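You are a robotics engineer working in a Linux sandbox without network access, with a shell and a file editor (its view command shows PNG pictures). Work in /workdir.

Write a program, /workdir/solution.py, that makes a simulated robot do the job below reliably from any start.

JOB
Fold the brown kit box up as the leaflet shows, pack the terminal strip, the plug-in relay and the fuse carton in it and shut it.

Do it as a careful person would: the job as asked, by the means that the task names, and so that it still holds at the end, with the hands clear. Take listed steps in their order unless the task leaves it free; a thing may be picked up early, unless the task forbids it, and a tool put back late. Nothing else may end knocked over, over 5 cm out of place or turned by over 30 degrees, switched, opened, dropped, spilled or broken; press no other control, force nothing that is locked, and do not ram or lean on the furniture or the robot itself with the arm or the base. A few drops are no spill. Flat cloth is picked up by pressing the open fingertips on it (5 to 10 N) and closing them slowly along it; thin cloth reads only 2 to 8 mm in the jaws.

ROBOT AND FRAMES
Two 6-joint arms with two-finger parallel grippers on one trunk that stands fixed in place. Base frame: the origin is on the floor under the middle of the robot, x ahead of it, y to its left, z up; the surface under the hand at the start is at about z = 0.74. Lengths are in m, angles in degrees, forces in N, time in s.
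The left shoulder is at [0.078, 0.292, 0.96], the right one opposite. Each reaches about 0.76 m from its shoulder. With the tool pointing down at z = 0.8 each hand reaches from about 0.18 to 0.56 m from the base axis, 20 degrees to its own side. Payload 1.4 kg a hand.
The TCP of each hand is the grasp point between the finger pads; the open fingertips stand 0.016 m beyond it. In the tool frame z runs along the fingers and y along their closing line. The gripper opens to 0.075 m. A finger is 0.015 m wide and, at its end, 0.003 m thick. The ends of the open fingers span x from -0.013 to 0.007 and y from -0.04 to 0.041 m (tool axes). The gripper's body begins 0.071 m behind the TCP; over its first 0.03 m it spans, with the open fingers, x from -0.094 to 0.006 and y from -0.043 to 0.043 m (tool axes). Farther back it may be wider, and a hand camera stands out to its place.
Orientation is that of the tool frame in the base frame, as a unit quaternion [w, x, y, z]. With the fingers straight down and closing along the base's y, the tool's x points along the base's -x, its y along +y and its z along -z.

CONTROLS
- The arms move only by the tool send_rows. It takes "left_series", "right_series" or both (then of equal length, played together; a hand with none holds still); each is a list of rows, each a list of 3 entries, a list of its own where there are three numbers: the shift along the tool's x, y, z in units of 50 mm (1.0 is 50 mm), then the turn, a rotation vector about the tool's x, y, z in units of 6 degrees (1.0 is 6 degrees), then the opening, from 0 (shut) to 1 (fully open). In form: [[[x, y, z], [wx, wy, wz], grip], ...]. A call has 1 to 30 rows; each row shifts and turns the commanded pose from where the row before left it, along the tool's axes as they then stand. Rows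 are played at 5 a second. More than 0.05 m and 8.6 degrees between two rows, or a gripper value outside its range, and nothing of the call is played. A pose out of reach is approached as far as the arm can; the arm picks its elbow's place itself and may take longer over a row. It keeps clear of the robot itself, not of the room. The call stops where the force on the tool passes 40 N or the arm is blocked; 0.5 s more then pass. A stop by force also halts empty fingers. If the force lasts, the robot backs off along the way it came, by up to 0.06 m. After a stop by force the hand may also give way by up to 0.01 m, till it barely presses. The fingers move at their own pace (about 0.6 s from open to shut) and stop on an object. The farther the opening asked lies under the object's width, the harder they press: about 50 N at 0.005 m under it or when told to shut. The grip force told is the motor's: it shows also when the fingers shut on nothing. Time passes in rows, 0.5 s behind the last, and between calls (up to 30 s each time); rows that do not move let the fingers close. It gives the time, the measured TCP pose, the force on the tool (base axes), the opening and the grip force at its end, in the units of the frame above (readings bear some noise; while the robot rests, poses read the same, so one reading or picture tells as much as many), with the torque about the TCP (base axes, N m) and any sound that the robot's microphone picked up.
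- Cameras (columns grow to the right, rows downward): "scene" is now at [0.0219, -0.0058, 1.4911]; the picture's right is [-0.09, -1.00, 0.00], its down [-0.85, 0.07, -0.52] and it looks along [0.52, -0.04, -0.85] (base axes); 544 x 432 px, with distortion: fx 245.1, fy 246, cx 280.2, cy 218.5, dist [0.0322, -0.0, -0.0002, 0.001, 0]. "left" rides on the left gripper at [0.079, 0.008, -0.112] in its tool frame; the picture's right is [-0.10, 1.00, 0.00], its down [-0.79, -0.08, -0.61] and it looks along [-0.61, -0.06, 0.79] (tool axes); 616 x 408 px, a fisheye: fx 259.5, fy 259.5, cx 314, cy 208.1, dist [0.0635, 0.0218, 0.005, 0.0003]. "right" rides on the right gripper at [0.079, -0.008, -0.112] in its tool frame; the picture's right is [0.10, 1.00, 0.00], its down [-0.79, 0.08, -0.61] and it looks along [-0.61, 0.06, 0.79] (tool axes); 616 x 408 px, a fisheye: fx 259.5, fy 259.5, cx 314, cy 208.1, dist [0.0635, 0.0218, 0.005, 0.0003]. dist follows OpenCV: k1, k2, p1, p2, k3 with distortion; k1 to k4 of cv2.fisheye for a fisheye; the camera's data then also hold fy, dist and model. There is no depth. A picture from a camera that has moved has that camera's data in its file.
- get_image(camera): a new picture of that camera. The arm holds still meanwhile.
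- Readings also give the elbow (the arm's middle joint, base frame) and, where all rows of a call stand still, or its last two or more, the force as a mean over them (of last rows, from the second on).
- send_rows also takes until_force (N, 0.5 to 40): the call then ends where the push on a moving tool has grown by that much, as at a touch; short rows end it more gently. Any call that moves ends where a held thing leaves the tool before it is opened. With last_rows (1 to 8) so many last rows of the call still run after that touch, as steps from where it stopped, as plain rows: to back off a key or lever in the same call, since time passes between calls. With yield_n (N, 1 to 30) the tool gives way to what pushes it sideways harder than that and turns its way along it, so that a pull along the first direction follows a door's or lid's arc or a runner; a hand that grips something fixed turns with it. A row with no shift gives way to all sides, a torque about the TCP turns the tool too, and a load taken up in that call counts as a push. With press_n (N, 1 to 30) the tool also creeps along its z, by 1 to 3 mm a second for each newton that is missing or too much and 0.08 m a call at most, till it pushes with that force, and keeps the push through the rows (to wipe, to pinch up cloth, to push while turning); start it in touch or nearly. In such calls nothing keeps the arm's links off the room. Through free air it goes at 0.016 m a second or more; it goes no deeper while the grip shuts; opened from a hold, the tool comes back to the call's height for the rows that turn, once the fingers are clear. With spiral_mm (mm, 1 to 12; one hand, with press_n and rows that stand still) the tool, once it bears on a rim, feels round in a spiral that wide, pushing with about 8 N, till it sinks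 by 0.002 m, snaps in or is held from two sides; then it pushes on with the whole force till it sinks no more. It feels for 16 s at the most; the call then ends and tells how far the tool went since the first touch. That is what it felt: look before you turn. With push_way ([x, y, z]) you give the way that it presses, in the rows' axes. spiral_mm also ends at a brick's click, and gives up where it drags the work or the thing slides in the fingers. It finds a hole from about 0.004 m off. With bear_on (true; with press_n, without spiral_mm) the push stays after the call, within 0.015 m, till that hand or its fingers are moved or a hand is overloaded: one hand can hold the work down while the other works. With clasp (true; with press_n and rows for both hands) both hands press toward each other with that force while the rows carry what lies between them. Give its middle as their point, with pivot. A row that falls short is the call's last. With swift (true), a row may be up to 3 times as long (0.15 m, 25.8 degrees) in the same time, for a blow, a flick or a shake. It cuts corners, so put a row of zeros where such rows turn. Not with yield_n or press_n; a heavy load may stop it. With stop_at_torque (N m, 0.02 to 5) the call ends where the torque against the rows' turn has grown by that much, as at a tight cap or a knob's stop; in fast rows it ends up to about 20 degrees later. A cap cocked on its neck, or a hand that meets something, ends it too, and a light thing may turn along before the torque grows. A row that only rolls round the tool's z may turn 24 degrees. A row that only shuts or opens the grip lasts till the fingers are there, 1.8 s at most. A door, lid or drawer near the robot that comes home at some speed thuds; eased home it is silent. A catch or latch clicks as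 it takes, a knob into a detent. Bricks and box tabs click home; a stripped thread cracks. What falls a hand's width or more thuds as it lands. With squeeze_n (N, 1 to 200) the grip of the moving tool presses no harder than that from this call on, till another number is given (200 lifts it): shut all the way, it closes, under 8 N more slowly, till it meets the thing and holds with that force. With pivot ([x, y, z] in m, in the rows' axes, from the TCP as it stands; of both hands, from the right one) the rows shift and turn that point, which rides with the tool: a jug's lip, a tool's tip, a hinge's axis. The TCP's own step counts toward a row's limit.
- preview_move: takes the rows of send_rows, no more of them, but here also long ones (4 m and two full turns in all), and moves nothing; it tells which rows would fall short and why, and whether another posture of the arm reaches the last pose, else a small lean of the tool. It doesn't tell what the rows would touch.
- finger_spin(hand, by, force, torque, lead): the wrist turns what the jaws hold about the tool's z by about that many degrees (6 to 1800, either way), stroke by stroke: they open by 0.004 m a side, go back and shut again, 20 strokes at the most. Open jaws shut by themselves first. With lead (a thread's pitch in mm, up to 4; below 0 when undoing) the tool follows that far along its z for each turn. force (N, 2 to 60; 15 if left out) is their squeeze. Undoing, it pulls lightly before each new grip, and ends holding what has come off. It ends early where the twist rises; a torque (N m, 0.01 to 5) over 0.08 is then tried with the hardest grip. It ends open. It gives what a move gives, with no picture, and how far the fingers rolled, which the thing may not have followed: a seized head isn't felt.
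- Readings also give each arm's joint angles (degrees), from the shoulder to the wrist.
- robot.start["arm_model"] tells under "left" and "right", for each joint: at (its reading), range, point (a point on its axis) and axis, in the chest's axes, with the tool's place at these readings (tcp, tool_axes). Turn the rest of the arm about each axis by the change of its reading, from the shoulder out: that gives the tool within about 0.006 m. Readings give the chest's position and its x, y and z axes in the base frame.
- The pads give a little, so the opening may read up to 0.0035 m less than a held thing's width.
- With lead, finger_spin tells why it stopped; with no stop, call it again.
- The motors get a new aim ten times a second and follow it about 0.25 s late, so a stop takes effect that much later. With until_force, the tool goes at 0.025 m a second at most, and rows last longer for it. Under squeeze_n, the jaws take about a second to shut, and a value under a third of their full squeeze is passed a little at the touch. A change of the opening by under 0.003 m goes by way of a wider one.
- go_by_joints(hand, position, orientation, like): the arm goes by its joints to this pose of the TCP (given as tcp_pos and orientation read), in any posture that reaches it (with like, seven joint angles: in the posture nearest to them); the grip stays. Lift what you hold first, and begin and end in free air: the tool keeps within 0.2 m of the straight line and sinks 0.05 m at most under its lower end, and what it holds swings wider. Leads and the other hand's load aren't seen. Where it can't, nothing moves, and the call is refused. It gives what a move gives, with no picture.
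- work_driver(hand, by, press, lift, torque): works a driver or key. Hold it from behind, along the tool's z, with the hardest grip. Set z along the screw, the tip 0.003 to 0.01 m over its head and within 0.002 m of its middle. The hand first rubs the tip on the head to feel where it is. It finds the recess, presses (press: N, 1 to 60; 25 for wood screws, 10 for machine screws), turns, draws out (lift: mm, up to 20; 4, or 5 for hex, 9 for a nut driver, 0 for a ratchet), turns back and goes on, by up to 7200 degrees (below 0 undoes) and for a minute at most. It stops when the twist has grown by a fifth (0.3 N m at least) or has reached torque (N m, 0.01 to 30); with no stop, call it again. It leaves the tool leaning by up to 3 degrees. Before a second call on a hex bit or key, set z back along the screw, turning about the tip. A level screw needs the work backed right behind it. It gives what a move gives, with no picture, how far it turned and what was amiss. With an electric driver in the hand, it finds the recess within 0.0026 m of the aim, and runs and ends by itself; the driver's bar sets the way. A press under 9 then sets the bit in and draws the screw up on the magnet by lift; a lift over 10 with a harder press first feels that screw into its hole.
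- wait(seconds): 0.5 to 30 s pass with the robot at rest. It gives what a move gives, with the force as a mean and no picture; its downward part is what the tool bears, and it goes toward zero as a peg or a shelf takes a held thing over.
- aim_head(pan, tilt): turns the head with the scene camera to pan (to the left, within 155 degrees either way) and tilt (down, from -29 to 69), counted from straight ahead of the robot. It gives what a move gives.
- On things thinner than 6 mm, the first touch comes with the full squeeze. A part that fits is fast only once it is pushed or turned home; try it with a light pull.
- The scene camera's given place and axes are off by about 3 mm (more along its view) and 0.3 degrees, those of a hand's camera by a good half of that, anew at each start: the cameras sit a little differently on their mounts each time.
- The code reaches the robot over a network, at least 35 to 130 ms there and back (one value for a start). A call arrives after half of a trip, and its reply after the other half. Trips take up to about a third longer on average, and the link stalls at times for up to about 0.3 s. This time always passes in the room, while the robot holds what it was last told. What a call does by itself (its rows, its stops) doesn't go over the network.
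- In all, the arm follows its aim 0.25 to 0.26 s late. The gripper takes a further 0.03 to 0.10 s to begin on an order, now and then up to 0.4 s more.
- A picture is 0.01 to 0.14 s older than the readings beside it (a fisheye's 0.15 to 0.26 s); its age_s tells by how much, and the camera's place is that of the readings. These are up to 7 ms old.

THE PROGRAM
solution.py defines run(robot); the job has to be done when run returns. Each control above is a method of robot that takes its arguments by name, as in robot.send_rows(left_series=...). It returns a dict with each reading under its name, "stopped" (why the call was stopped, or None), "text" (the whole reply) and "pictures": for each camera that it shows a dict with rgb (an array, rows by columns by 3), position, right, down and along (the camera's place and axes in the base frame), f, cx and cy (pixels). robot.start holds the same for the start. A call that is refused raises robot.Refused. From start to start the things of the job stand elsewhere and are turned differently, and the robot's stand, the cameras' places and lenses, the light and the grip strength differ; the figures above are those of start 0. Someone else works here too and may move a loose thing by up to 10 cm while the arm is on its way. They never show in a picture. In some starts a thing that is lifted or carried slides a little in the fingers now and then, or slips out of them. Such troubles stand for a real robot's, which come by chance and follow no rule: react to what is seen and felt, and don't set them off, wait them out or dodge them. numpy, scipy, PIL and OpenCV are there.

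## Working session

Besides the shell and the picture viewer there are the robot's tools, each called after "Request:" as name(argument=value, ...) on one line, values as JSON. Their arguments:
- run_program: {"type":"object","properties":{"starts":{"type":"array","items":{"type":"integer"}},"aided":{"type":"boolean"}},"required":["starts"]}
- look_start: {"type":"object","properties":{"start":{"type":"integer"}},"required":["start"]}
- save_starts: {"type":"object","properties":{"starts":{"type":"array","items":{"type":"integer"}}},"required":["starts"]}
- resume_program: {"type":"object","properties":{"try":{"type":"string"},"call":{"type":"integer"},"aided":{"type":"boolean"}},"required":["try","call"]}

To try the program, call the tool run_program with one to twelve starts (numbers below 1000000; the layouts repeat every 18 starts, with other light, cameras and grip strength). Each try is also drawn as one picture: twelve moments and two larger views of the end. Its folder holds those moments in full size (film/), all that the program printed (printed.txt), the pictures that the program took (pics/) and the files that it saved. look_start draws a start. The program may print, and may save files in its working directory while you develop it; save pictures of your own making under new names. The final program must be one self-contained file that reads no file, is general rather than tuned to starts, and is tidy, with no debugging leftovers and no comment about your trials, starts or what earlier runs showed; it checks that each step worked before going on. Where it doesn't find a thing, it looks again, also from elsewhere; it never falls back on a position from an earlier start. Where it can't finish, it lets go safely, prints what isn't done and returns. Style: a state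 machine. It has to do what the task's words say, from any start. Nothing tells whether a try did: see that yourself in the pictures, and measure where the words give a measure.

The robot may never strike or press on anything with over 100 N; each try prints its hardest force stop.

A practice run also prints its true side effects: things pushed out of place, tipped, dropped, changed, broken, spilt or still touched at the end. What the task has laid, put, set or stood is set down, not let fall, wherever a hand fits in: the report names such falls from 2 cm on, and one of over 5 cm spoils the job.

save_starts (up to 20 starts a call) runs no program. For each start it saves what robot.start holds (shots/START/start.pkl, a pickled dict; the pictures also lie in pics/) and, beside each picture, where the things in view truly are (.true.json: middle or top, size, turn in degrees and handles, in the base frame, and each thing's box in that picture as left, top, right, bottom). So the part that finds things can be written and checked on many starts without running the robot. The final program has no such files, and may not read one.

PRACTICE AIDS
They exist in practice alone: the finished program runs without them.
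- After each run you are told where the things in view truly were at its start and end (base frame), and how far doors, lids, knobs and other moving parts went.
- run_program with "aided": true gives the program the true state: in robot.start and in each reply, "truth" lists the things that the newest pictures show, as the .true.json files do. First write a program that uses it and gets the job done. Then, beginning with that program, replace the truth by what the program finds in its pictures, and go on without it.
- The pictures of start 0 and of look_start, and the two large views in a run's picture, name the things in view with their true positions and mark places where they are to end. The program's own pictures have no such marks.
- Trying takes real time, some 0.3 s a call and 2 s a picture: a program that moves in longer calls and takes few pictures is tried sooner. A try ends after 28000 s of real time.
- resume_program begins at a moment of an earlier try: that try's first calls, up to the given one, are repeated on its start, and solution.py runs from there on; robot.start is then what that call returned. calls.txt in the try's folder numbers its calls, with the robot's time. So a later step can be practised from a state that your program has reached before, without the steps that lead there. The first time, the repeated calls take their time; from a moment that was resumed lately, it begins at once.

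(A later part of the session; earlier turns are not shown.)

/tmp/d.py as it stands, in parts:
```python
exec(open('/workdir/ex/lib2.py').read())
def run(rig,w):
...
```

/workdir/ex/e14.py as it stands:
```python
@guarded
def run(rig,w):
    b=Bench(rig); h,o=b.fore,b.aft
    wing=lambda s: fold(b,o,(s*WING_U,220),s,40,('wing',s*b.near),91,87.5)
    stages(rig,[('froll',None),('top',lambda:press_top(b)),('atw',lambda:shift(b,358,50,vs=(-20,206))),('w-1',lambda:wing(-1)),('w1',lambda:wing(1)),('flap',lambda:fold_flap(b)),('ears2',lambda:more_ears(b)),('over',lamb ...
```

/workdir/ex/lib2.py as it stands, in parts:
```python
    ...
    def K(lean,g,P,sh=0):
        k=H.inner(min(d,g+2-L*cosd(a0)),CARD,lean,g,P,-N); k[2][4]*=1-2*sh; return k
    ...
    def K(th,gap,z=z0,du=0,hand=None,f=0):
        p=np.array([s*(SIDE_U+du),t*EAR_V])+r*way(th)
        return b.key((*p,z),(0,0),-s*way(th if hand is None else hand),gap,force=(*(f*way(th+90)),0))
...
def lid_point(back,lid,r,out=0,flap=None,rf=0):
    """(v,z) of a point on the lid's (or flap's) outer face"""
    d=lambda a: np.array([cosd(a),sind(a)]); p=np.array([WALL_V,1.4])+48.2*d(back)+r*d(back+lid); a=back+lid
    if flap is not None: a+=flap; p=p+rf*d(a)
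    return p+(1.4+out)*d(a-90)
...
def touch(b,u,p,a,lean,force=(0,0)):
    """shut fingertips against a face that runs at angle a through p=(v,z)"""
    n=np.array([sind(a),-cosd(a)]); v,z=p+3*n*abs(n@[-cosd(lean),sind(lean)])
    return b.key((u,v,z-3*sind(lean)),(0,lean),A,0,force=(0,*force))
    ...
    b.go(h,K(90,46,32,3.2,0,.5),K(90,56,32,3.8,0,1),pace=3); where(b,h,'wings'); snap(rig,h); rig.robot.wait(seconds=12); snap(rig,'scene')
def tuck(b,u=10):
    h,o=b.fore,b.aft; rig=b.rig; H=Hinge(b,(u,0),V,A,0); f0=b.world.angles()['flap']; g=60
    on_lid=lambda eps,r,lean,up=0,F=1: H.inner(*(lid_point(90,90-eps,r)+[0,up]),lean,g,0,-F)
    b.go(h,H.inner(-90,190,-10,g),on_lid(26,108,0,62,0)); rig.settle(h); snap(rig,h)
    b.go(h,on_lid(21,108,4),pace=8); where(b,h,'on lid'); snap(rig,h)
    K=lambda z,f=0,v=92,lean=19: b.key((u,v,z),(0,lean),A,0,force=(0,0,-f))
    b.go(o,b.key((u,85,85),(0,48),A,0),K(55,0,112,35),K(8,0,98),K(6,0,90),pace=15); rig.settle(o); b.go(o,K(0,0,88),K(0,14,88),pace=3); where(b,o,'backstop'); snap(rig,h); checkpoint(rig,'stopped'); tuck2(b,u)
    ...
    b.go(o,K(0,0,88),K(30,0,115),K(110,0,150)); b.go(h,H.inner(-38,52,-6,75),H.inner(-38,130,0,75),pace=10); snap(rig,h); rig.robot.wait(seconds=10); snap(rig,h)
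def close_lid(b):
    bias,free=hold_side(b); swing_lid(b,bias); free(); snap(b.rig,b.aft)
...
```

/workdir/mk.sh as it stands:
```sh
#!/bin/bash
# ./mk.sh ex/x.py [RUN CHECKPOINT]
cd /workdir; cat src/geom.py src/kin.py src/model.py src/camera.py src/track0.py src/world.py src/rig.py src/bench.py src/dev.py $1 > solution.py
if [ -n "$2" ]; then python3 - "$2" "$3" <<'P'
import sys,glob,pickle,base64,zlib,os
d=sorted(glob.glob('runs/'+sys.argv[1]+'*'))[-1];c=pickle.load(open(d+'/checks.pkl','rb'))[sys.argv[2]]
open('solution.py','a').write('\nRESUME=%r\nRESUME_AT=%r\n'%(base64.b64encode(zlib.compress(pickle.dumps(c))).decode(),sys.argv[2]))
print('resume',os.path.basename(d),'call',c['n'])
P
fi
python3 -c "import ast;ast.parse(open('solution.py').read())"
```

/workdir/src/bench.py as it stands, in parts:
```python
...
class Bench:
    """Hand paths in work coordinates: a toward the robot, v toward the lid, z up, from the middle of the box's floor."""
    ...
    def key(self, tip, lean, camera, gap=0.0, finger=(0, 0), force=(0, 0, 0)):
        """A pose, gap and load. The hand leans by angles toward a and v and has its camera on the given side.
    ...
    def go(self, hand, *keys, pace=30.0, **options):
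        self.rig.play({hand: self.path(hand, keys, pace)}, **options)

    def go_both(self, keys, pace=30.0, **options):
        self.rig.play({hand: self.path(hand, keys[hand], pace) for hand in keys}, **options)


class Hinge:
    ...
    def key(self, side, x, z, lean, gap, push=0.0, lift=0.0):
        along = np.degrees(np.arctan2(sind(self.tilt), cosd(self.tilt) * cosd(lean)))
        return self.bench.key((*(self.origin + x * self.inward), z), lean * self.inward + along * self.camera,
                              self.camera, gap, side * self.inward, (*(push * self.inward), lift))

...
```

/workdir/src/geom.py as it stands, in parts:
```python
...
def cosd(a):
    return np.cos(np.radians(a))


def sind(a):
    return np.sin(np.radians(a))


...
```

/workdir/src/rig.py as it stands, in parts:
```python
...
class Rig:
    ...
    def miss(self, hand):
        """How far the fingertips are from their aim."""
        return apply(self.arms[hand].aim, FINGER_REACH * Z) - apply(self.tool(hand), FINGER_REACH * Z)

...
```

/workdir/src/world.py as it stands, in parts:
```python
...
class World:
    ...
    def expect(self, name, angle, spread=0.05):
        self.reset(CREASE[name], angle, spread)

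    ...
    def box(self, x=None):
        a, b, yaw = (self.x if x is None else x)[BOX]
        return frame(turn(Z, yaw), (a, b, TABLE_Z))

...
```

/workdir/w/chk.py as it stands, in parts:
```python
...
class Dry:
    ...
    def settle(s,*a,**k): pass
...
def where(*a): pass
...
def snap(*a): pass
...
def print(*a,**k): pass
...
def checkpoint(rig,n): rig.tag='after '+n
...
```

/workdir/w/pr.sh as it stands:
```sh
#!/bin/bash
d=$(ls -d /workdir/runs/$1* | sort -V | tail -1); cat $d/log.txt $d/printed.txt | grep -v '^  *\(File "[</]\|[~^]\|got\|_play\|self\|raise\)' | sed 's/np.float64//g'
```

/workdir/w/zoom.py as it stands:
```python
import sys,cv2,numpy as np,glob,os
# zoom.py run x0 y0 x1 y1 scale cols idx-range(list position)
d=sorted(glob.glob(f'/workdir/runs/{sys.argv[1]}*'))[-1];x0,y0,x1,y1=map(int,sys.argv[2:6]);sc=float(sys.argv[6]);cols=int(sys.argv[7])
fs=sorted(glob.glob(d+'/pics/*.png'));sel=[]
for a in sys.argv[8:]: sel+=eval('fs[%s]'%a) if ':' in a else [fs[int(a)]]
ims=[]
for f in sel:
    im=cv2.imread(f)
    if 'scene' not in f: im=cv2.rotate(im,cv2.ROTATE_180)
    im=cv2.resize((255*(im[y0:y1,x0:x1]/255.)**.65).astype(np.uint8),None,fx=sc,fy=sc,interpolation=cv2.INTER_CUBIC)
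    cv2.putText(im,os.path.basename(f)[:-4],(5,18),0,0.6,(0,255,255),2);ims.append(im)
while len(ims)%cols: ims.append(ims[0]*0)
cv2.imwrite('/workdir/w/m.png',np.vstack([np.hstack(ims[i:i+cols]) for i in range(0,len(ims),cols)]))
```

```bash
cd /workdir; w/pr.sh 059; ls runs/059_start1 runs/059_start1/pics runs/059_start1/film; cat w/tools.py
```

```text
#559 held left tip [ 21.6 -73.8  52.2] off [ 1.6 -1.8 -0.3] gap 49.6 q [  7  33 116  29  59  93]
#561  right truth ([0.403, 0.051, 0.741], 174.0, 0) {'front': 89.6, 'top': 79.9, 'inner': 99.1, 'flap': 52.4, 's+': 89.3, 'be+': 94.4, 'w+': 95.5, 's-': 89.7, 'be-': 94.6, 'w-': 90.6}
#562 scoop right tip [ 21.8 216.7 161.7] off [-3.2  0.5  0. ] gap 0.0 q [ -1  16 117  39  39   9]
#563  right truth ([0.403, 0.051, 0.742], 174.0, 0) {'lid': 14.4, 'flap': 56.0, 'fe+': 89.6}
#565 swing right tip [ 22.3  31.2 204.3] off [-2.7 -4.   8.3] gap 0.0 q [ 29  20 102  26  53  46]
#566  right truth ([0.403, 0.051, 0.741], 174.0, 0) {'front': 90.4, 'back': 90.7, 'lid': 13.7, 'flap': 57.4}
#569  right truth ([0.403, 0.051, 0.741], 174.0, 0) {'lid': 0.2, 'flap': 52.7}
#572  right truth ([0.403, 0.051, 0.741], 174.0, 0) {'back': 42.7}
#573 upright right tip [26.  77.7 80.5] off [ 1.   0.3 -1. ] gap 0.0 q [ 22  30 122  -3  46  40]
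#574  right truth ([0.403, 0.051, 0.741], 174.0, 0) {'back': 90.7, 'lid': 6.9}
#576 wings right tip [26.6 55.9 69.5] off [ 1.6 -0.2  0.3] gap 0.0 q [ 26  32 117   1  53  43]
#577  right truth ([0.403, 0.051, 0.741], 174.0, 0) {'lid': 50.0}
#579  scene truth ([0.403, 0.051, 0.741], 174.0, 0) {'lid': 51.4}
#581  right truth ([0.403, 0.052, 0.741], 174.0, 0) {'front': 89.5, 'lid': 50.8}
== checkpoint over at call 581
#584  left truth ([0.403, 0.053, 0.741], 174.0, 0) {}
#585 on lid left tip [  9.2 -20.5  90.7] off [-0.8 -1.7  0.9] gap 59.4 q [29 42 78 61 92 25]
#586  left truth ([0.403, 0.05, 0.741], 174.0, 0) {'lid': 69.7}
#588 backstop right tip [10.8 90.9 -3. ] off [ 0.8  2.9 -4. ] gap 0.0 q [ 30  44 100  24  76  38]
#589  left truth ([0.403, 0.05, 0.741], 174.0, 0) {}
== checkpoint stopped at call 589
#590 tuck left tip [  9.2 -68.3  89.1] off [-0.8  5.7 -2.3] gap 59.6 q [26 38 84 54 82 22]
#591  left truth ([0.401, 0.045, 0.742], 174.0, 0) {'back': 87.3, 'lid': 72.1, 'flap': 70.3}
#592 tuck left tip [  9.2 -60.4  79.7] off [-0.8  5.5  0.3] gap 60.2 q [26 38 87 50 78 22]
#593  left truth ([0.402, 0.045, 0.741], 174.0, 0) {'lid': 80.9, 'flap': 66.5}
#594 tuck left tip [  8.4 -62.8  64.3] off [-1.6  6.8  7.9] gap 59.9 q [22 37 93 43 70 19]
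#595  left truth ([0.402, 0.045, 0.741], 174.0, 0) {'lid': 87.8, 'flap': 41.9, 'be+': 92.3}
#596 home left tip [  9.6 -32.   55. ] off [-0.4  6.   3.7] gap 75.0 q [22 40 92 45 81 18]
#597  left truth ([0.402, 0.051, 0.741], 174.0, 0) {'back': 90.6, 'lid': 86.9, 'flap': 22.8}
#601  left truth ([0.405, 0.069, 0.741], 173.0, 0) {'back': 82.4, 'lid': 62.9, 'flap': 37.5, 'be+': 89.0}
#603  left truth ([0.405, 0.069, 0.741], 173.0, 0) {}
== checkpoint tuck at call 603
runs/059_start1:
calls.txt
checks.pkl
film
film.png
log.txt
moves.pkl
pics
printed.txt
solution.py

runs/059_start1/film:
00_861s.png
01_861s.png
02_908s.png
03_908s.png
04_958s.png
05_958s.png
06_1005s.png
07_1005s.png
08_1062s.png
09_1062s.png
10_1062s.png
11_1062s.png

runs/059_start1/pics:
611_left.json
611_left.png
616_right.json
616_right.png
618_right.json
618_right.png
621_right.json
621_right.png
624_right.json
624_right.png
627_right.json
627_right.png
629_right.json
629_right.png
632_right.json
632_right.png
634_scene.json
634_scene.png
636_right.json
636_right.png
639_left.json
639_left.png
641_left.json
641_left.png
644_left.json
644_left.png
646_left.json
646_left.png
648_left.json
648_left.png
650_left.json
650_left.png
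652_left.json
652_left.png
656_left.json
656_left.png
659_left.json
659_left.png
import sys,pickle,glob,json,time
QUIET=1
exec(''.join(open(f'/workdir/src/{n}.py').read() for n in ['geom','kin','model','camera','track0','world','rig','bench','dev']))
from scipy.spatial import ConvexHull,cKDTree
S0=pickle.load(open('/workdir/shots/1/start.pkl','rb'))
CH={h:Chain(S0,h) for h in HANDS}
def cloud(parts,step=6):
    out=[]
    for P in parts:
        H=ConvexHull(P)
        for a,b,c in P[H.simplices]:
            n=int(max(np.linalg.norm(a-b),np.linalg.norm(a-c))/step)+1
            i,j=np.indices((n+1,n+1));k=i+j<=n
            out.append(a+np.outer(i[k]/n,b-a)+np.outer(j[k]/n,c-a))
    P=np.vstack(out);_,k=np.unique(np.round(P/(step*.6)),axis=0,return_index=True);return np.vstack([P[k]]+list(parts))
_c={}
CAM2=[box_points((72,102),(-20,20),(-134,-102)),box_points((-14,75),(-12,12),(-119,-107))]
def handcloud(gap):
    g=round(gap)
    if g not in _c:
        parts=hand_parts(g);a=np.linspace(0,2*np.pi,12,endpoint=False)
        parts[1]=np.array([(-44+30*np.cos(t),30*np.sin(t),z) for t in a for z in (-84,-200)])
        _c[g]=cloud(parts+CAM2+[box_points((-94,-66),(-25,25),(-106,-84))])
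    return _c[g]
def between(TL,gl,TR,gr):
    return cKDTree(apply(TL,handcloud(gl))).query(apply(TR,handcloud(gr)))[0].min()
def panel_gaps(T,gap,angles,skip=0):
    P0=handcloud(gap);P=apply(T,P0[P0[:,2]<16.5-skip]);F=panel_frames(angles);out={}
    for n in PANELS:
        Q=apply(inverse(F[n]),P);o=np.array(PANELS[n][3],float);a=o;b=np.roll(o,-1,0)
        t=np.clip(np.einsum('pek,ek->pe',Q[:,None,:2]-a,b-a)/np.sum((b-a)**2,1),0,1)
        d=np.linalg.norm(Q[:,None,:2]-a-t[...,None]*(b-a),axis=2).min(1);d[inside(o,Q)]=0
        out[n]=np.hypot(d,np.maximum(abs(Q[:,2]-1.4)-1.4,0)).min()
    return out
def draw(scenes,file='/workdir/w/m.png',views=((90,0),(0,0),(0,90),(35,30)),size=380,scale=1.0,centre=(0,0,70)):
    rows=[]
    for angles,hands,label in scenes:
        F=panel_frames(angles);polys=[]
        for n in PANELS:
            o=np.array(PANELS[n][3],float);polys.append((apply(F[n],np.c_[o,np.full(len(o),1.4)]),(120,175,215)))
        for (T,gap),col in zip(hands,[(200,120,90),(90,160,90)]):
            for P in hand_parts(gap)+CAM2:
                P=apply(T,P)
                for s in ConvexHull(P).simplices: polys.append((P[s],col))
        row=[]
        for az,el in views:
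            d=np.array([cosd(az)*cosd(el),sind(az)*cosd(el),sind(el)]);r=np.array([-sind(az),cosd(az),0]);u=np.cross(d,r)
            im=np.full((size,size,3),255,np.uint8)
            for P,col in sorted(polys,key=lambda t:t[0].mean(0)@d):
                Q=P-centre;uv=(np.c_[size/2+Q@r*scale,size/2-Q@u*scale]*16).astype(np.int32)
                nn=unit(np.cross(P[1]-P[0],P[-1]-P[0]));sh=.6+.4*abs(nn@unit([.3,.5,.8]))
                cv2.fillPoly(im,[uv],[c*sh for c in col],cv2.LINE_AA,4)
                if col[0]==120: cv2.polylines(im,[uv],True,(0,0,100),1,cv2.LINE_AA,4)
            cv2.putText(im,f'{label} {az},{el}',(3,14),0,.45,(0,0,0));row.append(im)
        rows.append(np.hstack(row))
    cv2.imwrite(file,np.vstack(rows))
D=turn(Z,180)@DOWN
I4=np.eye(4)
def fold_pose(hinge,inward,along,x,z,lean,tilt=0,tip=0):
    """hinge point, inward dir, along = direction in which the hand leans by tilt (camera side). lean>0: hand leans inward. tip: offset of the reference fingertip toward inward"""
    zt=-(np.array(inward)*sind(lean)+Z*cosd(lean)); xt=np.array(along,float)
    zt,xt=zt*cosd(tilt)-xt*sind(tilt),xt*cosd(tilt)+zt*sind(tilt)
    R=np.c_[xt,np.cross(zt,xt),zt]; n=np.array(inward)*cosd(lean)-Z*sind(lean)
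    return frame(R,np.array(hinge)+x*np.array(inward)+z*Z-n*tip-R@[0,0,16])
```

View /workdir/w/leaf.png

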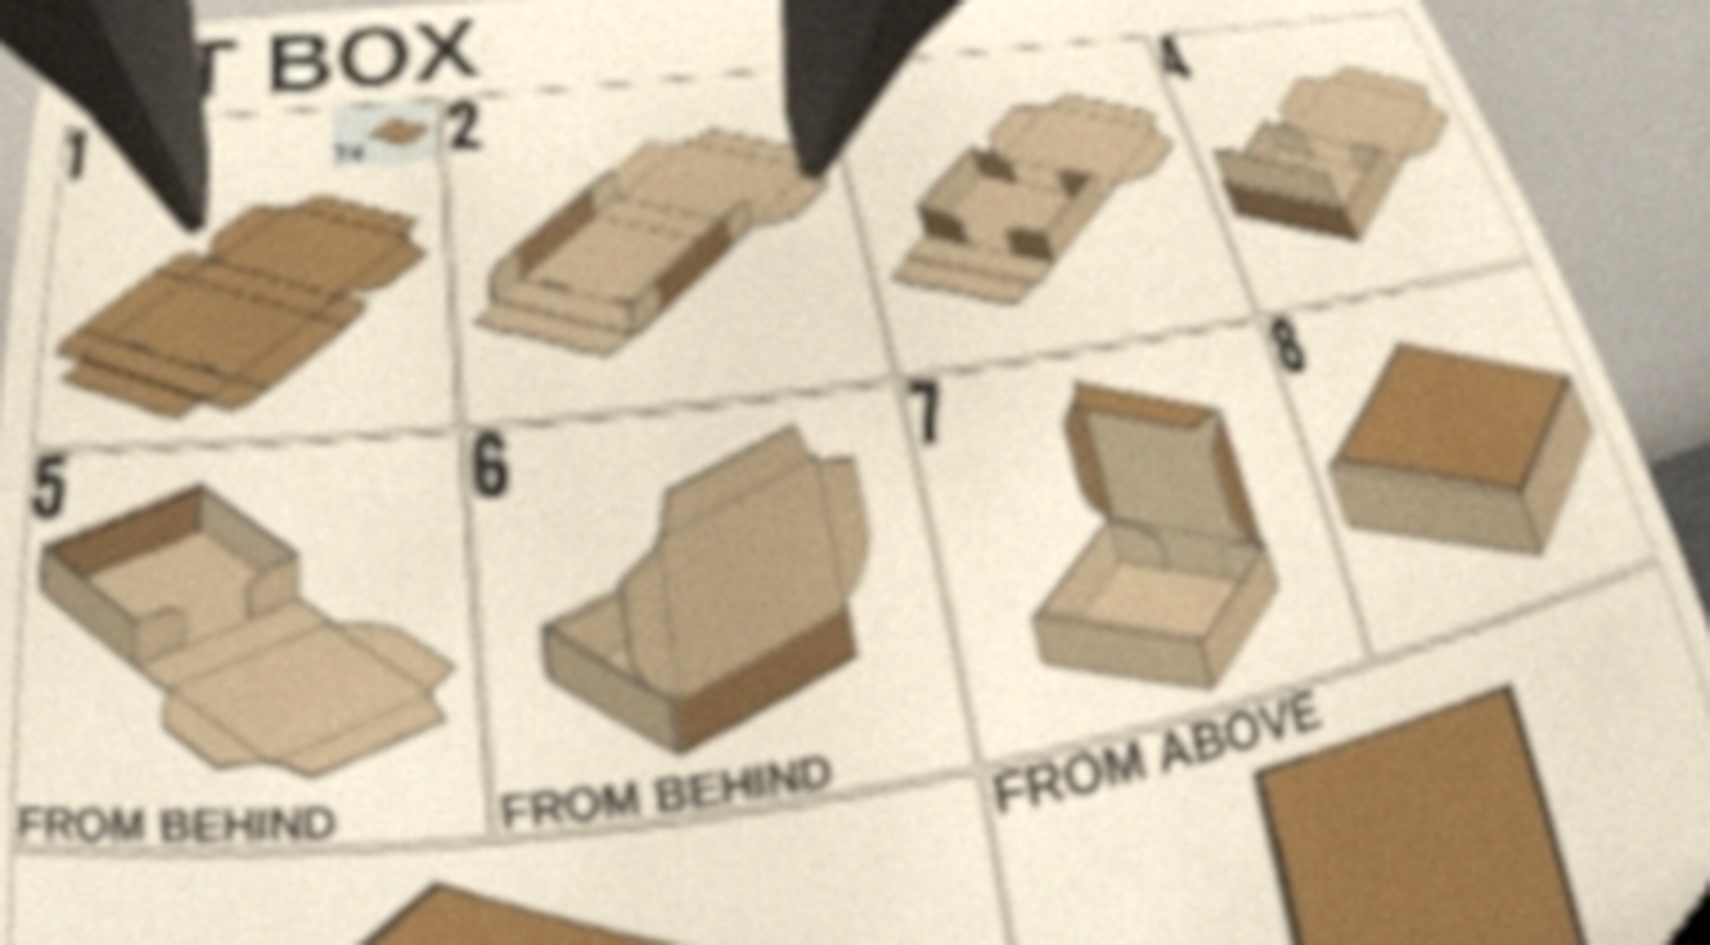

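```bash
cd /workdir; python3 w/zoom.py 059 60 0 560 408 0.8 4 8 10:19
```

```text
Traceback (most recent call last):
  File "/workdir/w/zoom.py", line 13, in <module>
    cv2.imwrite('/workdir/w/m.png',np.vstack([np.hstack(ims[i:i+cols]) for i in range(0,len(ims),cols)]))
                                   ~~~~~~~~~^^^^^^^^^^^^^^^^^^^^^^^^^^^^^^^^^^^^^^^^^^^^^^^^^^^^^^^^^^^^
ValueError: all the input array dimensions except for the concatenation axis must match exactly, but along dimension 1, the array at index 0 has size 1587 and the array at index 1 has size 1600
```

View /workdir/w/m.png

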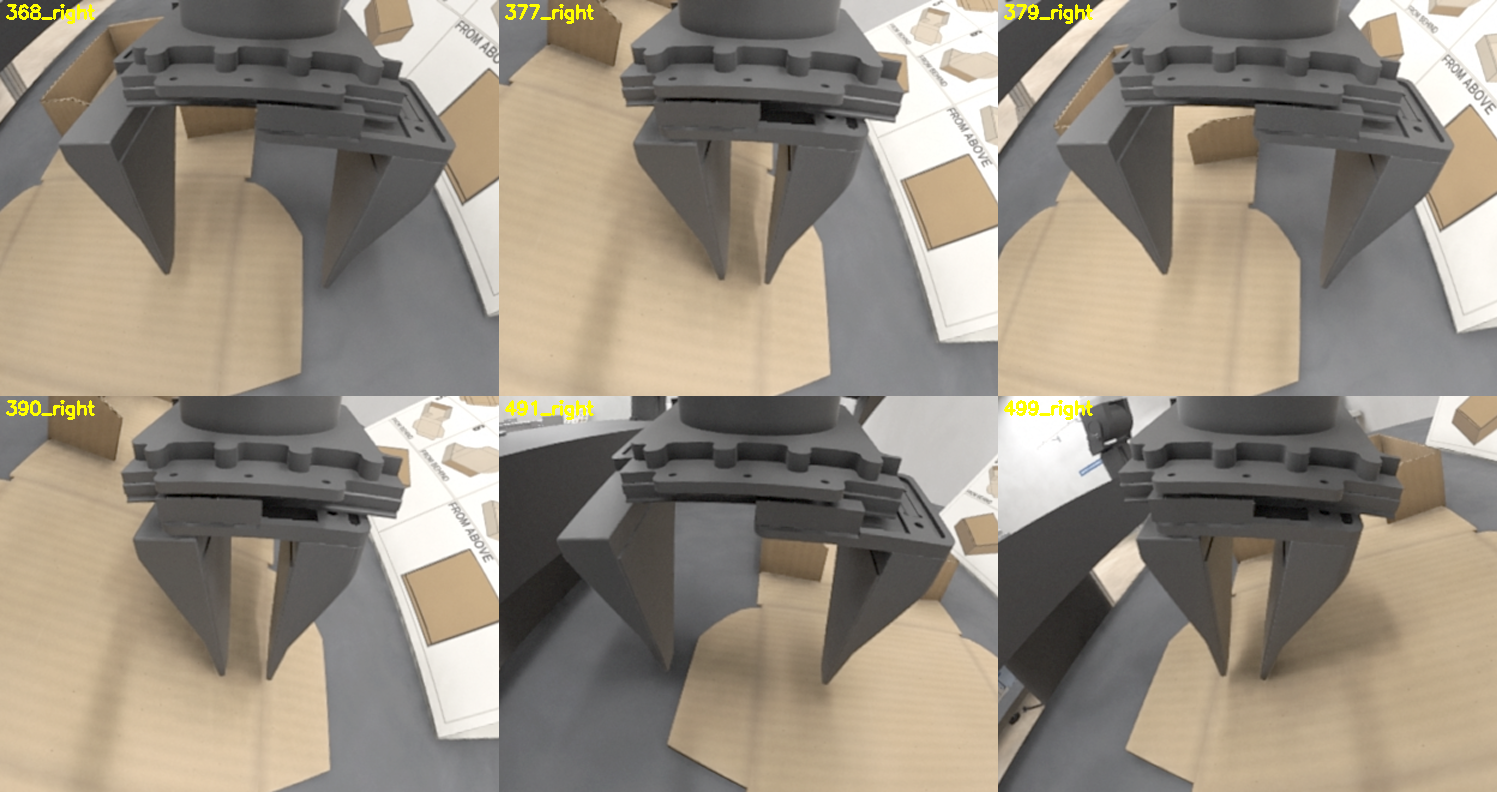

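```bash
cd /workdir; python3 w/zoom.py 059 60 0 540 408 0.8 4 8 10:17
```

```text
(no output)
```

View /workdir/w/m.png

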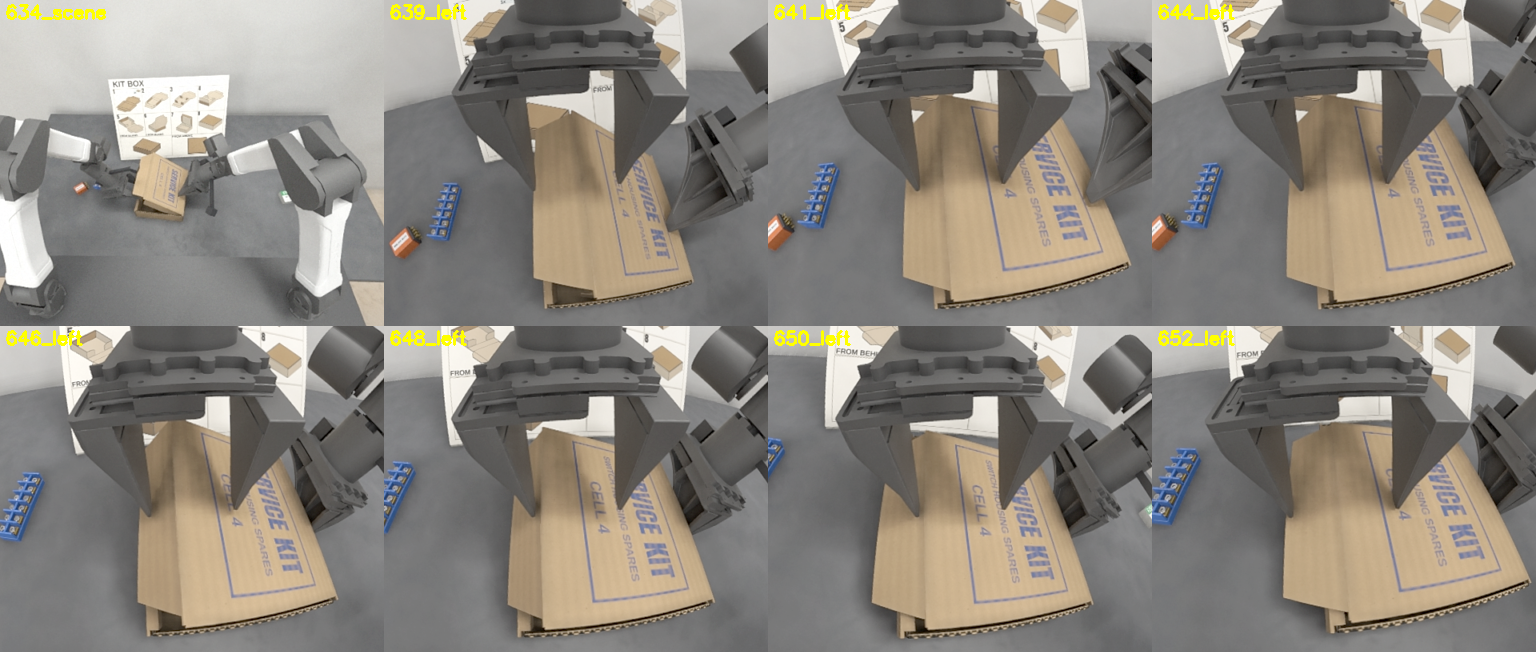

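```bash
cd /workdir; python3 - <<'E'
s=open('ex/lib2.py').read()
i=s.index('def tuck(b,u=10):'); j=s.index('def close_lid(b):')
new='''def insist(b,h,K,way,f,gain,most,within=1.0,tries=5):
    """raise or lower the force along a way until the fingertips are at their aim"""
    for _ in range(tries):
        short=b.rig.miss(h)@b.world.box()[:3,:3]@(b.mirror*way)
        print('   short %.1f at %.1f N'%(short,f))
        if abs(short)<within or (short>0 and f>=most): break
        f=float(np.clip(f+gain*short,0,most)); b.go(h,K(f),rest=1)
    return f
def tuck(b,u=25,r=42):
    h,o=b.fore,b.aft; rig=b.rig
    def Lid(lid,N,fwd=0,r=r):
        p=90+lid; return touch(b,u,lid_point(90,lid,r),p,50+(110-p)/8,(-N*sind(p)-fwd,N*cosd(p)))
    P=lambda v,f=0,z=55: b.key((10,v,z),(0,-9),A,0,force=(0,f,0))
    b.go(o,Lid(73,3.6,1),pace=3,rest=1); where(b,o,'lid low')
    b.go(h,P(-135,0,100),P(-112)); rig.settle(h); snap(rig,h)
    b.go_both({h:[P(-99),P(-72,4.2)],o:[Lid(73,5,2.5)]},pace=2.5,rest=1); where(b,h,'pushed'); where(b,o,'lid'); snap(rig,h)
    f=insist(b,h,lambda f:P(-72,f),Y,4.2,.25,9); where(b,h,'pushed'); where(b,o,'lid'); snap(rig,h); checkpoint(rig,'pushed')
    b.go(o,Lid(82,9,2.5),pace=1,rest=1); where(b,o,'down'); snap(rig,h)
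    N=insist(b,o,lambda N:Lid(82,N,2.5),-Z,9,1.2,24); where(b,h,'pushed'); where(b,o,'down'); snap(rig,h)
    b.go_both({h:[P(-80,0,57),P(-135,0,100)],o:[Lid(82,N,1)]},pace=8); snap(rig,h)
    b.go(o,Lid(90,N+3,1),pace=1,rest=1); where(b,o,'home'); snap(rig,h); checkpoint(rig,'in')
    T=lambda z,f=0: b.key((0,-60,z),(0,-25),A,0,force=(0,0,-f))
    b.go(h,T(100),T(64)); b.go(h,T(51),T(51,10),pace=3); where(b,h,'pressed'); snap(rig,h); rig.robot.wait(seconds=15)
    b.go(o,Lid(90,0),b.key((u,120,130),(0,30),A,0)); snap(rig,h); b.go(h,T(52),T(110),pace=8); snap(rig,h); rig.robot.wait(seconds=20); snap(rig,h)
'''
open('ex/lib2.py','w').write(s[:i]+new+s[j:])
E
cat /tmp/d.py | tail -12; cat ex/lib2.py > /tmp/d.py; cat >> /tmp/d.py <<'E'
def run(rig,w):
    b=Bench(rig); Dry.miss=lambda s,h:np.zeros(3)
    for n,v in {'flap':52}.items(): w.expect(n,v)
    close_lid(b); rig.tag='tuck'; tuck(b)
E
python3 w/chk.py /tmp/d.py "[(403,50,174),(390,50,180)]" all
```

```text
exec(open('/workdir/ex/lib2.py').read())
def run(rig,w):
    b=Bench(rig); h,o=b.fore,b.aft
    b.go_both({h:[standby(b,h)],o:[standby(b,o,120)]})
    w.expect('flap',53); rig.tag='lid'; close_lid(b); rig.tag='tuck'; tuck(b)
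(403, 50, 174)
    room l 24 (array([  65., -196.,  134.]), array([  6.,  24.,  97.,  64.,  80., -10.]))
    body l 147 [  97. -260.  142.]
    hands 76 [ 25.  35. 196.]
    room r 30 (array([ 33., 382., 137.]), array([ -0.,  10., 113.,  58.,  87., -54.]))
    body r 66 [ 25. 316.  11.]
   tuck room r 52 (array([25., 53., 68.]), array([ 27.,  35., 114.,   4.,  54.,  42.]))
   tuck body r 93 [25. 42. 64.]
   tuck hands 80 [25. 42. 64.]
   tuck room l 29 (array([  18., -155.,  126.]), array([ 3., 32., 91., 59., 69., 15.]))
   tuck body l 142 [ 10. -72.  55.]
   after pushed room r 56 (array([25., 42., 64.]), array([ 29.,  37., 112.,   5.,  58.,  43.]))
   after pushed body r 80 [25. 39. 53.]
   after pushed hands 81 [25. 42. 64.]
   after pushed room l 32 (array([  10., -135.,  100.]), array([13., 33., 90., 56., 81.,  7.]))
   after pushed body l 143 [ 10. -76.  56.]
   after in room l 34 (array([   7., -110.,  101.]), array([14., 35., 89., 54., 75.,  9.]))
   after in body l 141 [  0. -60.  52.]
   after in hands 95 [  0. -60.  52.]
   after in room r 51 (array([ 25., 120., 131.]), array([ 22.,  21., 106.,  37.,  64.,  31.]))
   after in body r 86 [25. 39. 53.]
(390, 50, 180)
    room l 17 (array([ 20., -72.,  52.]), array([  9.,  31., 127.,  23.,  69., 101.]))
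    body l 121 [ 20. -72.  52.]
    hands 76 [ 25.  35. 196.]
    room r 30 (array([ 50., 369., 122.]), array([ -3.,  17., 109.,  58.,  81., -45.]))
    body r 94 [ 25. 177.  38.]
   tuck room r 50 (array([25., 53., 68.]), array([ 27.,  37., 111.,  10.,  52.,  35.]))
   tuck body r 93 [25. 42. 64.]
   tuck hands 80 [25. 42. 64.]
   tuck room l 36 (array([  18., -155.,  126.]), array([  3.,  24., 104.,  52.,  69.,  21.]))
   tuck body l 117 [  10. -112.   55.]
   after pushed room r 53 (array([25., 42., 64.]), array([ 29.,  38., 109.,  11.,  55.,  36.]))
   after pushed body r 82 [25. 39. 53.]
   after pushed hands 81 [25. 42. 64.]
   after pushed room l 37 (array([  10., -135.,  100.]), array([ 13.,  26., 100.,  51.,  81.,  13.]))
   after pushed body l 121 [ 10. -80.  57.]
   after in room l 40 (array([   7., -110.,  101.]), array([15., 29., 99., 48., 76., 15.]))
   after in body l 113 [  0. -60.  52.]
   after in hands 95 [  0. -60.  52.]
   after in room r 46 (array([ 25., 120., 131.]), array([ 21.,  24., 102.,  42.,  63.,  24.]))
   after in body r 87 [25. 39. 53.]
```

```bash
cd /workdir; cat ex/lib2.py ex/e14.py > ex/cur.py; ./mk.sh ex/cur.py 059 over
```

```text
resume 059_start1 call 581
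```

Request:
resume_program(try="059_start1", call=581, aided=true)

```text
start 1: the program ran to its end; ended at 1081 s after 32 calls; force stops 0; side effects: kit box lid is still touched; picture: runs/060_start1/film.png
truly, at the start (base frame, m): brown kit box middle [0.376, 0.073, 0.741], turned -179.0 degrees; terminal strip middle [0.473, 0.29, 0.75], turned 171.0 degrees; brown kit box inside top [0.376, 0.071, 0.743], turned -179.0 degrees; plug-in relay middle [0.428, 0.355, 0.75], turned -50.0 degrees; fuse carton middle [0.4, -0.413, 0.75], turned -79.0 degrees; brown kit box right back ear middle [0.263, -0.035, 0.741], turned to 0.0 degrees (shut 90.0, open 0.0); brown kit box right lid wing middle [0.275, -0.139, 0.741], turned to 0.0 degrees (shut 90.0, open 0.0); brown kit box back wall middle [0.378, -0.033, 0.741], turned to -0.0 degrees (shut 90.0, open 0.0); brown kit box lid middle [0.38, -0.134, 0.741], turned to 0.0 degrees (shut 90.0, open 0.0); brown kit box right side middle [0.26, 0.07, 0.741], turned to 0.0 degrees (shut 90.0, open 0.0); brown kit box lid flap middle [0.382, -0.23, 0.741], turned to 0.0 degrees (shut 90.0, open 0.0); brown kit box left lid wing middle [0.486, -0.134, 0.741], turned to 0.0 degrees (shut 90.0, open 0.0); brown kit box left back ear middle [0.493, -0.03, 0.741], turned to 0.0 degrees (shut 90.0, open 0.0); brown kit box right front ear middle [0.258, 0.178, 0.741], turned to -0.0 degrees (shut 90.0, open 0.0); brown kit box left side middle [0.491, 0.075, 0.741], turned to 0.0 degrees (shut 90.0, open 0.0); brown kit box front wall middle [0.373, 0.178, 0.741], turned to -0.0 degrees (shut 90.0, open 0.0)
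truly, at the end (base frame, m): brown kit box middle [0.408, 0.069, 0.741], turned 173.0 degrees; terminal strip middle [0.473, 0.29, 0.75], turned 171.0 degrees; plug-in relay middle [0.428, 0.355, 0.75], turned -50.0 degrees; fuse carton middle [0.4, -0.413, 0.75], turned -79.0 degrees; brown kit box lid flap middle [0.417, 0.139, 0.862], turned to -6.3 degrees (shut 90.0, open 0.0); brown kit box lid middle [0.406, 0.053, 0.821], turned to 71.2 degrees (shut 90.0, open 0.0); brown kit box wall top middle [0.418, 0.147, 0.79], turned to 80.2 degrees (shut 90.0, open 0.0); brown kit box inner wall middle [0.418, 0.143, 0.767], turned to 98.8 degrees (shut 90.0, open 0.0); brown kit box front wall middle [0.418, 0.15, 0.766], turned to 89.5 degrees (shut 90.0, open 0.0); brown kit box right lid wing middle [0.323, 0.074, 0.805], turned to 94.7 degrees (shut 90.0, open 0.0); brown kit box right front ear middle [0.356, 0.155, 0.766], turned to 89.6 degrees (shut 90.0, open 0.0); brown kit box back wall middle [0.398, -0.014, 0.766], turned to 84.6 degrees (shut 90.0, open 0.0); brown kit box right side middle [0.317, 0.081, 0.766], turned to 89.4 degrees (shut 90.0, open 0.0); brown kit box right back ear middle [0.334, -0.001, 0.766], turned to 89.2 degrees (shut 90.0, open 0.0); leaflet middle [0.673, 0.026, 0.873], turned -86.0 degrees
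truly, parts that move: brown kit box right back ear turns from 90 (shut) to 0 (open) degrees: 0 at the start, 0 to 94.9 on the way, 89.2 at the end; brown kit box right lid wing turns from 90 (shut) to 0 (open) degrees: 0 at the start, 0 to 95.5 on the way, 94.7 at the end; brown kit box back wall turns from 90 (shut) to 0 (open) degrees: -0 at the start, -0 to 90.7 on the way, 84.6 at the end; brown kit box lid turns from 90 (shut) to 0 (open) degrees: 0 at the start, 0 to 93.6 on the way, 71.2 at the end; brown kit box right side turns from 90 (shut) to 0 (open) degrees: 0 at the start, 0 to 89.4 on the way, 89.4 at the end; brown kit box lid flap turns from 90 (shut) to 0 (open) degrees: 0 at the start, -48.6 to 117.1 on the way, -6.3 at the end; brown kit box left lid wing turns from 90 (shut) to 0 (open) degrees: 0 at the start, 0 to 90.6 on the way, 90.2 at the end; brown kit box left back ear turns from 90 (shut) to 0 (open) degrees: 0 at the start, 0 to 94.9 on the way, 89.4 at the end
```

```bash
cd /workdir; w/pr.sh 060;  python3 w/zoom.py 060 60 0 540 408 0.8 4 0:8
```

```text
#582 lid low right tip [24.9 39.4 66.9] off [-0.1 -2.7  2.4] gap 0.0 q [ 29  34 113   2  55  44]
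#586  left truth ([0.407, 0.067, 0.741], 174.0, 0) {'front': 89.5, 'top': 80.1, 'inner': 98.9, 'back': 90.3, 'lid': 56.9, 'flap': 56.2, 's+': 89.2, 'fe+': 89.6, 'be+': 94.4, 'w+': 95.4, 'be-': 94.7}
#587 pushed left tip [  8.5 -74.6  59. ] off [-1.5 -2.6  3.5] gap 0.0 q [21 38 93 45 79 17]
#587 lid right tip [24.2 41.4 70.1] off [-0.8 -0.7  5.6] gap 0.0 q [ 28  34 113   4  55  44]
#588  left truth ([0.408, 0.068, 0.741], 173.0, 0) {'back': 89.6, 'lid': 46.6, 'flap': 107.5}
   short 2.6 at 4.2 N
   short -1.1 at 4.8 N
   short -1.3 at 4.6 N
   short -1.8 at 4.2 N
   short -1.6 at 3.8 N
#593 pushed left tip [  7.6 -70.4  58.4] off [-2.4  1.6  2.9] gap 0.0 q [21 38 93 44 78 17]
#593 lid right tip [24.3 42.2 70.3] off [-0.7  0.   5.8] gap 0.0 q [ 28  34 113   4  55  44]
#594  left truth ([0.409, 0.068, 0.741], 173.0, 0) {'back': 88.5, 'lid': 47.2, 'flap': 115.6}
== checkpoint pushed at call 594
#595 down right tip [25.  42.3 68. ] off [0.  1.9 9.5] gap 0.0 q [ 28  34 112   5  55  44]
#596  left truth ([0.409, 0.068, 0.741], 173.0, 0) {'flap': 116.6}
   short 9.5 at 9.0 N
   short 7.7 at 20.4 N
   short 7.7 at 24.0 N
#598 pushed left tip [  7.5 -70.4  58.2] off [-2.5  1.6  2.7] gap 0.0 q [21 39 93 44 78 17]
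#598 down right tip [25.9 42.4 66.2] off [0.9 2.1 7.7] gap 0.0 q [ 29  34 113   5  55  44]
#599  left truth ([0.408, 0.068, 0.741], 173.0, 0) {}
#601  left truth ([0.408, 0.068, 0.741], 173.0, 0) {'lid': 85.2, 'flap': 53.0, 'w-': 90.5}
#602 home right tip [26.  40.5 49.5] off [ 1.   1.  -3.5] gap 0.0 q [ 30  36 112   4  58  44]
#603  left truth ([0.408, 0.068, 0.741], 173.0, 0) {'lid': 86.3, 'flap': 47.7}
== checkpoint in at call 603
#605 pressed left tip [  0.3 -60.6  53.8] off [ 0.3 -0.6  1.6] gap 0.0 q [16 40 94 39 64 13]
#606  left truth ([0.408, 0.068, 0.741], 173.0, 0) {'back': 87.2, 'lid': 91.3, 'flap': 0.5, 'be+': 89.4, 'be-': 89.4}
#609  left truth ([0.408, 0.068, 0.741], 173.0, 0) {'lid': 93.6, 'flap': -48.6, 'w+': 94.7, 's-': 89.6}
#611  left truth ([0.408, 0.069, 0.741], 173.0, 0) {'back': 84.7, 'lid': 71.7, 'flap': -6.3}
#613  left truth ([0.408, 0.069, 0.741], 173.0, 0) {}
== checkpoint tuck at call 613
```

View /workdir/w/m.png

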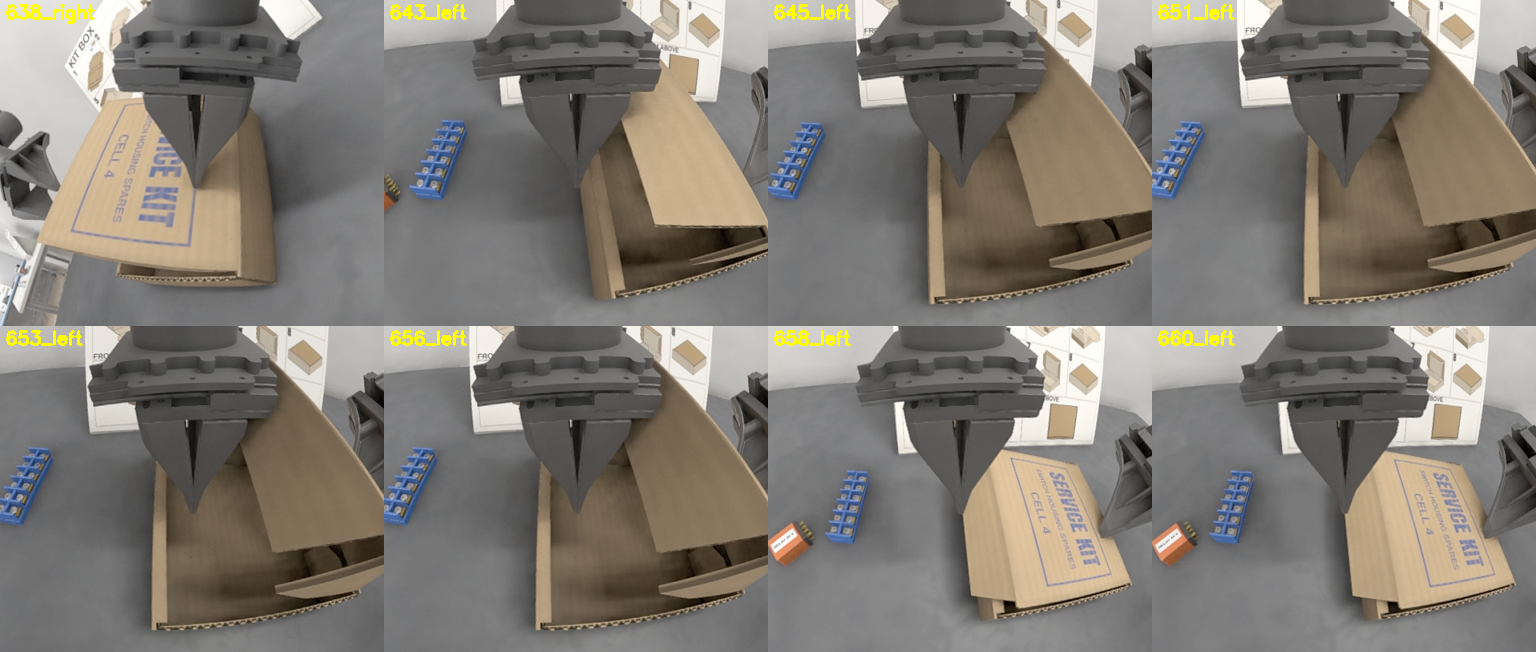

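```bash
cd /workdir; python3 - <<'E'
s=open('ex/lib2.py').read()
i=s.index('def tuck(b,u=25,r=42):'); j=s.index('def close_lid(b):')
new='''def tuck(b,u=25,r=68):
    h,o=b.fore,b.aft; rig=b.rig
    def Lid(lid,N,fwd=0,out=0):
        p=90+lid; return touch(b,u,lid_point(90,lid,r,out),p,42,(-N*sind(p)-fwd,N*cosd(p)))
    Top=lambda lid,N=1,out=0,lean=-20: touch(b,10,lid_point(90,lid,128,out),90+lid,lean,(0,-N))
    P=lambda v,f=0,z=55: b.key((10,v,z),(0,-9),A,0,force=(0,f,0))
    b.go(h,b.key((10,-110,185),(0,-20),A,0),Top(51,0,16)); rig.settle(h)
    b.go(h,*[Top(a) for a in range(52,77,6)],pace=7); where(b,h,'lowered'); snap(rig,h)
    b.go(o,Lid(75,0,0,10),pace=8); rig.settle(o); b.go(o,Lid(75,2.6),pace=3); where(b,o,'lid low')
    b.go(h,Top(75,0,16),P(-115,0,100),P(-112)); rig.settle(h); snap(rig,h)
    b.go_both({h:[P(-99),P(-72,4.2)],o:[Lid(75,2.6),Lid(73,4,1)]},pace=2.5,rest=1); where(b,h,'pushed'); where(b,o,'lid'); snap(rig,h)
    f=insist(b,h,lambda f:P(-72,f),Y,4.2,.25,9,1.5); where(b,h,'pushed'); where(b,o,'lid'); snap(rig,h); checkpoint(rig,'pushed')
    b.go(o,Lid(81,6,1),pace=1,rest=1); where(b,o,'down'); snap(rig,h)
    N=insist(b,o,lambda N:Lid(81,N,1),-Z,6,.8,18); where(b,h,'pushed'); where(b,o,'down'); snap(rig,h)
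    b.go_both({h:[P(-80,0,57),P(-125,0,100)],o:[Lid(82,N)]},pace=8); snap(rig,h)
    b.go(o,Lid(89,N),pace=1,rest=1); where(b,o,'home'); snap(rig,h); checkpoint(rig,'in')
    b.go(h,Top(90,0,40),Top(90,0,10)); b.go(h,Top(90,0),Top(90,8),pace=3); where(b,h,'pressed'); snap(rig,h); rig.robot.wait(seconds=15)
    b.go(o,Lid(90,0),b.key((u,120,130),(0,30),A,0)); snap(rig,h); b.go(h,Top(90,0),Top(90,0,60),pace=8); snap(rig,h); rig.robot.wait(seconds=20); snap(rig,h)
'''
open('ex/lib2.py','w').write(s[:i]+new+s[j:])
E
cat > /tmp/d.py <<'E'
exec(open('/workdir/ex/lib2.py').read())
def run(rig,w):
    b=Bench(rig); Dry.miss=lambda s,h:np.zeros(3)
    for n,v in {'flap':52}.items(): w.expect(n,v)
    close_lid(b); rig.tag='tuck'; tuck(b)
E
python3 w/chk.py /tmp/d.py "[(403,50,174),(390,50,180)]"; cat ex/lib2.py ex/e14.py > ex/cur.py; ./mk.sh ex/cur.py 059 over
```

```text
(403, 50, 174)
   tuck hands 55 [25. 17. 70.]
   after pushed hands 56 [25. 17. 69.]
   after in hands 55 [25. 13. 53.]
(390, 50, 180)
   tuck hands 55 [25. 17. 70.]
   after pushed hands 59 [25. 17. 69.]
   after in hands 55 [25. 13. 53.]
resume 059_start1 call 581
```

Request:
resume_program(try="059_start1", call=581, aided=true)

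```text
start 1: the program ran to its end; ended at 1092 s after 40 calls; force stops 0; side effects: kit box lid is still touched; picture: runs/061_start1/film.png
truly, at the start (base frame, m): brown kit box middle [0.376, 0.073, 0.741], turned -179.0 degrees; terminal strip middle [0.473, 0.29, 0.75], turned 171.0 degrees; brown kit box inside top [0.376, 0.071, 0.743], turned -179.0 degrees; plug-in relay middle [0.428, 0.355, 0.75], turned -50.0 degrees; fuse carton middle [0.4, -0.413, 0.75], turned -79.0 degrees; brown kit box right back ear middle [0.263, -0.035, 0.741], turned to 0.0 degrees (shut 90.0, open 0.0); brown kit box right lid wing middle [0.275, -0.139, 0.741], turned to 0.0 degrees (shut 90.0, open 0.0); brown kit box back wall middle [0.378, -0.033, 0.741], turned to -0.0 degrees (shut 90.0, open 0.0); brown kit box lid middle [0.38, -0.134, 0.741], turned to 0.0 degrees (shut 90.0, open 0.0); brown kit box right side middle [0.26, 0.07, 0.741], turned to 0.0 degrees (shut 90.0, open 0.0); brown kit box lid flap middle [0.382, -0.23, 0.741], turned to 0.0 degrees (shut 90.0, open 0.0); brown kit box left lid wing middle [0.486, -0.134, 0.741], turned to 0.0 degrees (shut 90.0, open 0.0); brown kit box left back ear middle [0.493, -0.03, 0.741], turned to 0.0 degrees (shut 90.0, open 0.0); brown kit box right front ear middle [0.258, 0.178, 0.741], turned to -0.0 degrees (shut 90.0, open 0.0); brown kit box left side middle [0.491, 0.075, 0.741], turned to 0.0 degrees (shut 90.0, open 0.0); brown kit box front wall middle [0.373, 0.178, 0.741], turned to -0.0 degrees (shut 90.0, open 0.0)
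truly, at the end (base frame, m): brown kit box middle [0.402, 0.054, 0.741], turned 173.0 degrees; terminal strip middle [0.473, 0.29, 0.75], turned 171.0 degrees; plug-in relay middle [0.428, 0.355, 0.75], turned -50.0 degrees; fuse carton middle [0.4, -0.413, 0.75], turned -79.0 degrees; brown kit box lid flap middle [0.411, 0.126, 0.854], turned to 24.8 degrees (shut 90.0, open 0.0); brown kit box lid middle [0.4, 0.038, 0.822], turned to 70.6 degrees (shut 90.0, open 0.0); brown kit box wall top middle [0.411, 0.132, 0.79], turned to 80.4 degrees (shut 90.0, open 0.0); brown kit box inner wall middle [0.411, 0.128, 0.767], turned to 98.6 degrees (shut 90.0, open 0.0); brown kit box front wall middle [0.412, 0.135, 0.766], turned to 89.5 degrees (shut 90.0, open 0.0); brown kit box right lid wing middle [0.316, 0.059, 0.806], turned to 95.4 degrees (shut 90.0, open 0.0); brown kit box right front ear middle [0.349, 0.14, 0.766], turned to 89.6 degrees (shut 90.0, open 0.0); brown kit box back wall middle [0.391, -0.029, 0.766], turned to 84.5 degrees (shut 90.0, open 0.0); brown kit box right back ear middle [0.328, -0.016, 0.766], turned to 89.8 degrees (shut 90.0, open 0.0); brown kit box right side middle [0.311, 0.065, 0.766], turned to 89.1 degrees (shut 90.0, open 0.0); leaflet middle [0.673, 0.026, 0.873], turned -86.0 degrees
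truly, parts that move: brown kit box right back ear turns from 90 (shut) to 0 (open) degrees: 0 at the start, 0 to 96.1 on the way, 89.8 at the end; brown kit box right lid wing turns from 90 (shut) to 0 (open) degrees: 0 at the start, 0 to 95.4 on the way, 95.4 at the end; brown kit box back wall turns from 90 (shut) to 0 (open) degrees: -0 at the start, -0 to 90.8 on the way, 84.5 at the end; brown kit box lid turns from 90 (shut) to 0 (open) degrees: 0 at the start, 0 to 87.7 on the way, 70.6 at the end; brown kit box right side turns from 90 (shut) to 0 (open) degrees: 0 at the start, 0 to 89.2 on the way, 89.1 at the end; brown kit box lid flap turns from 90 (shut) to 0 (open) degrees: 0 at the start, 0 to 87 on the way, 24.8 at the end; brown kit box left lid wing turns from 90 (shut) to 0 (open) degrees: 0 at the start, 0 to 0 on the way, 0 at the end; brown kit box left back ear turns from 90 (shut) to 0 (open) degrees: 0 at the start, 0 to 0 on the way, 0 at the end
```

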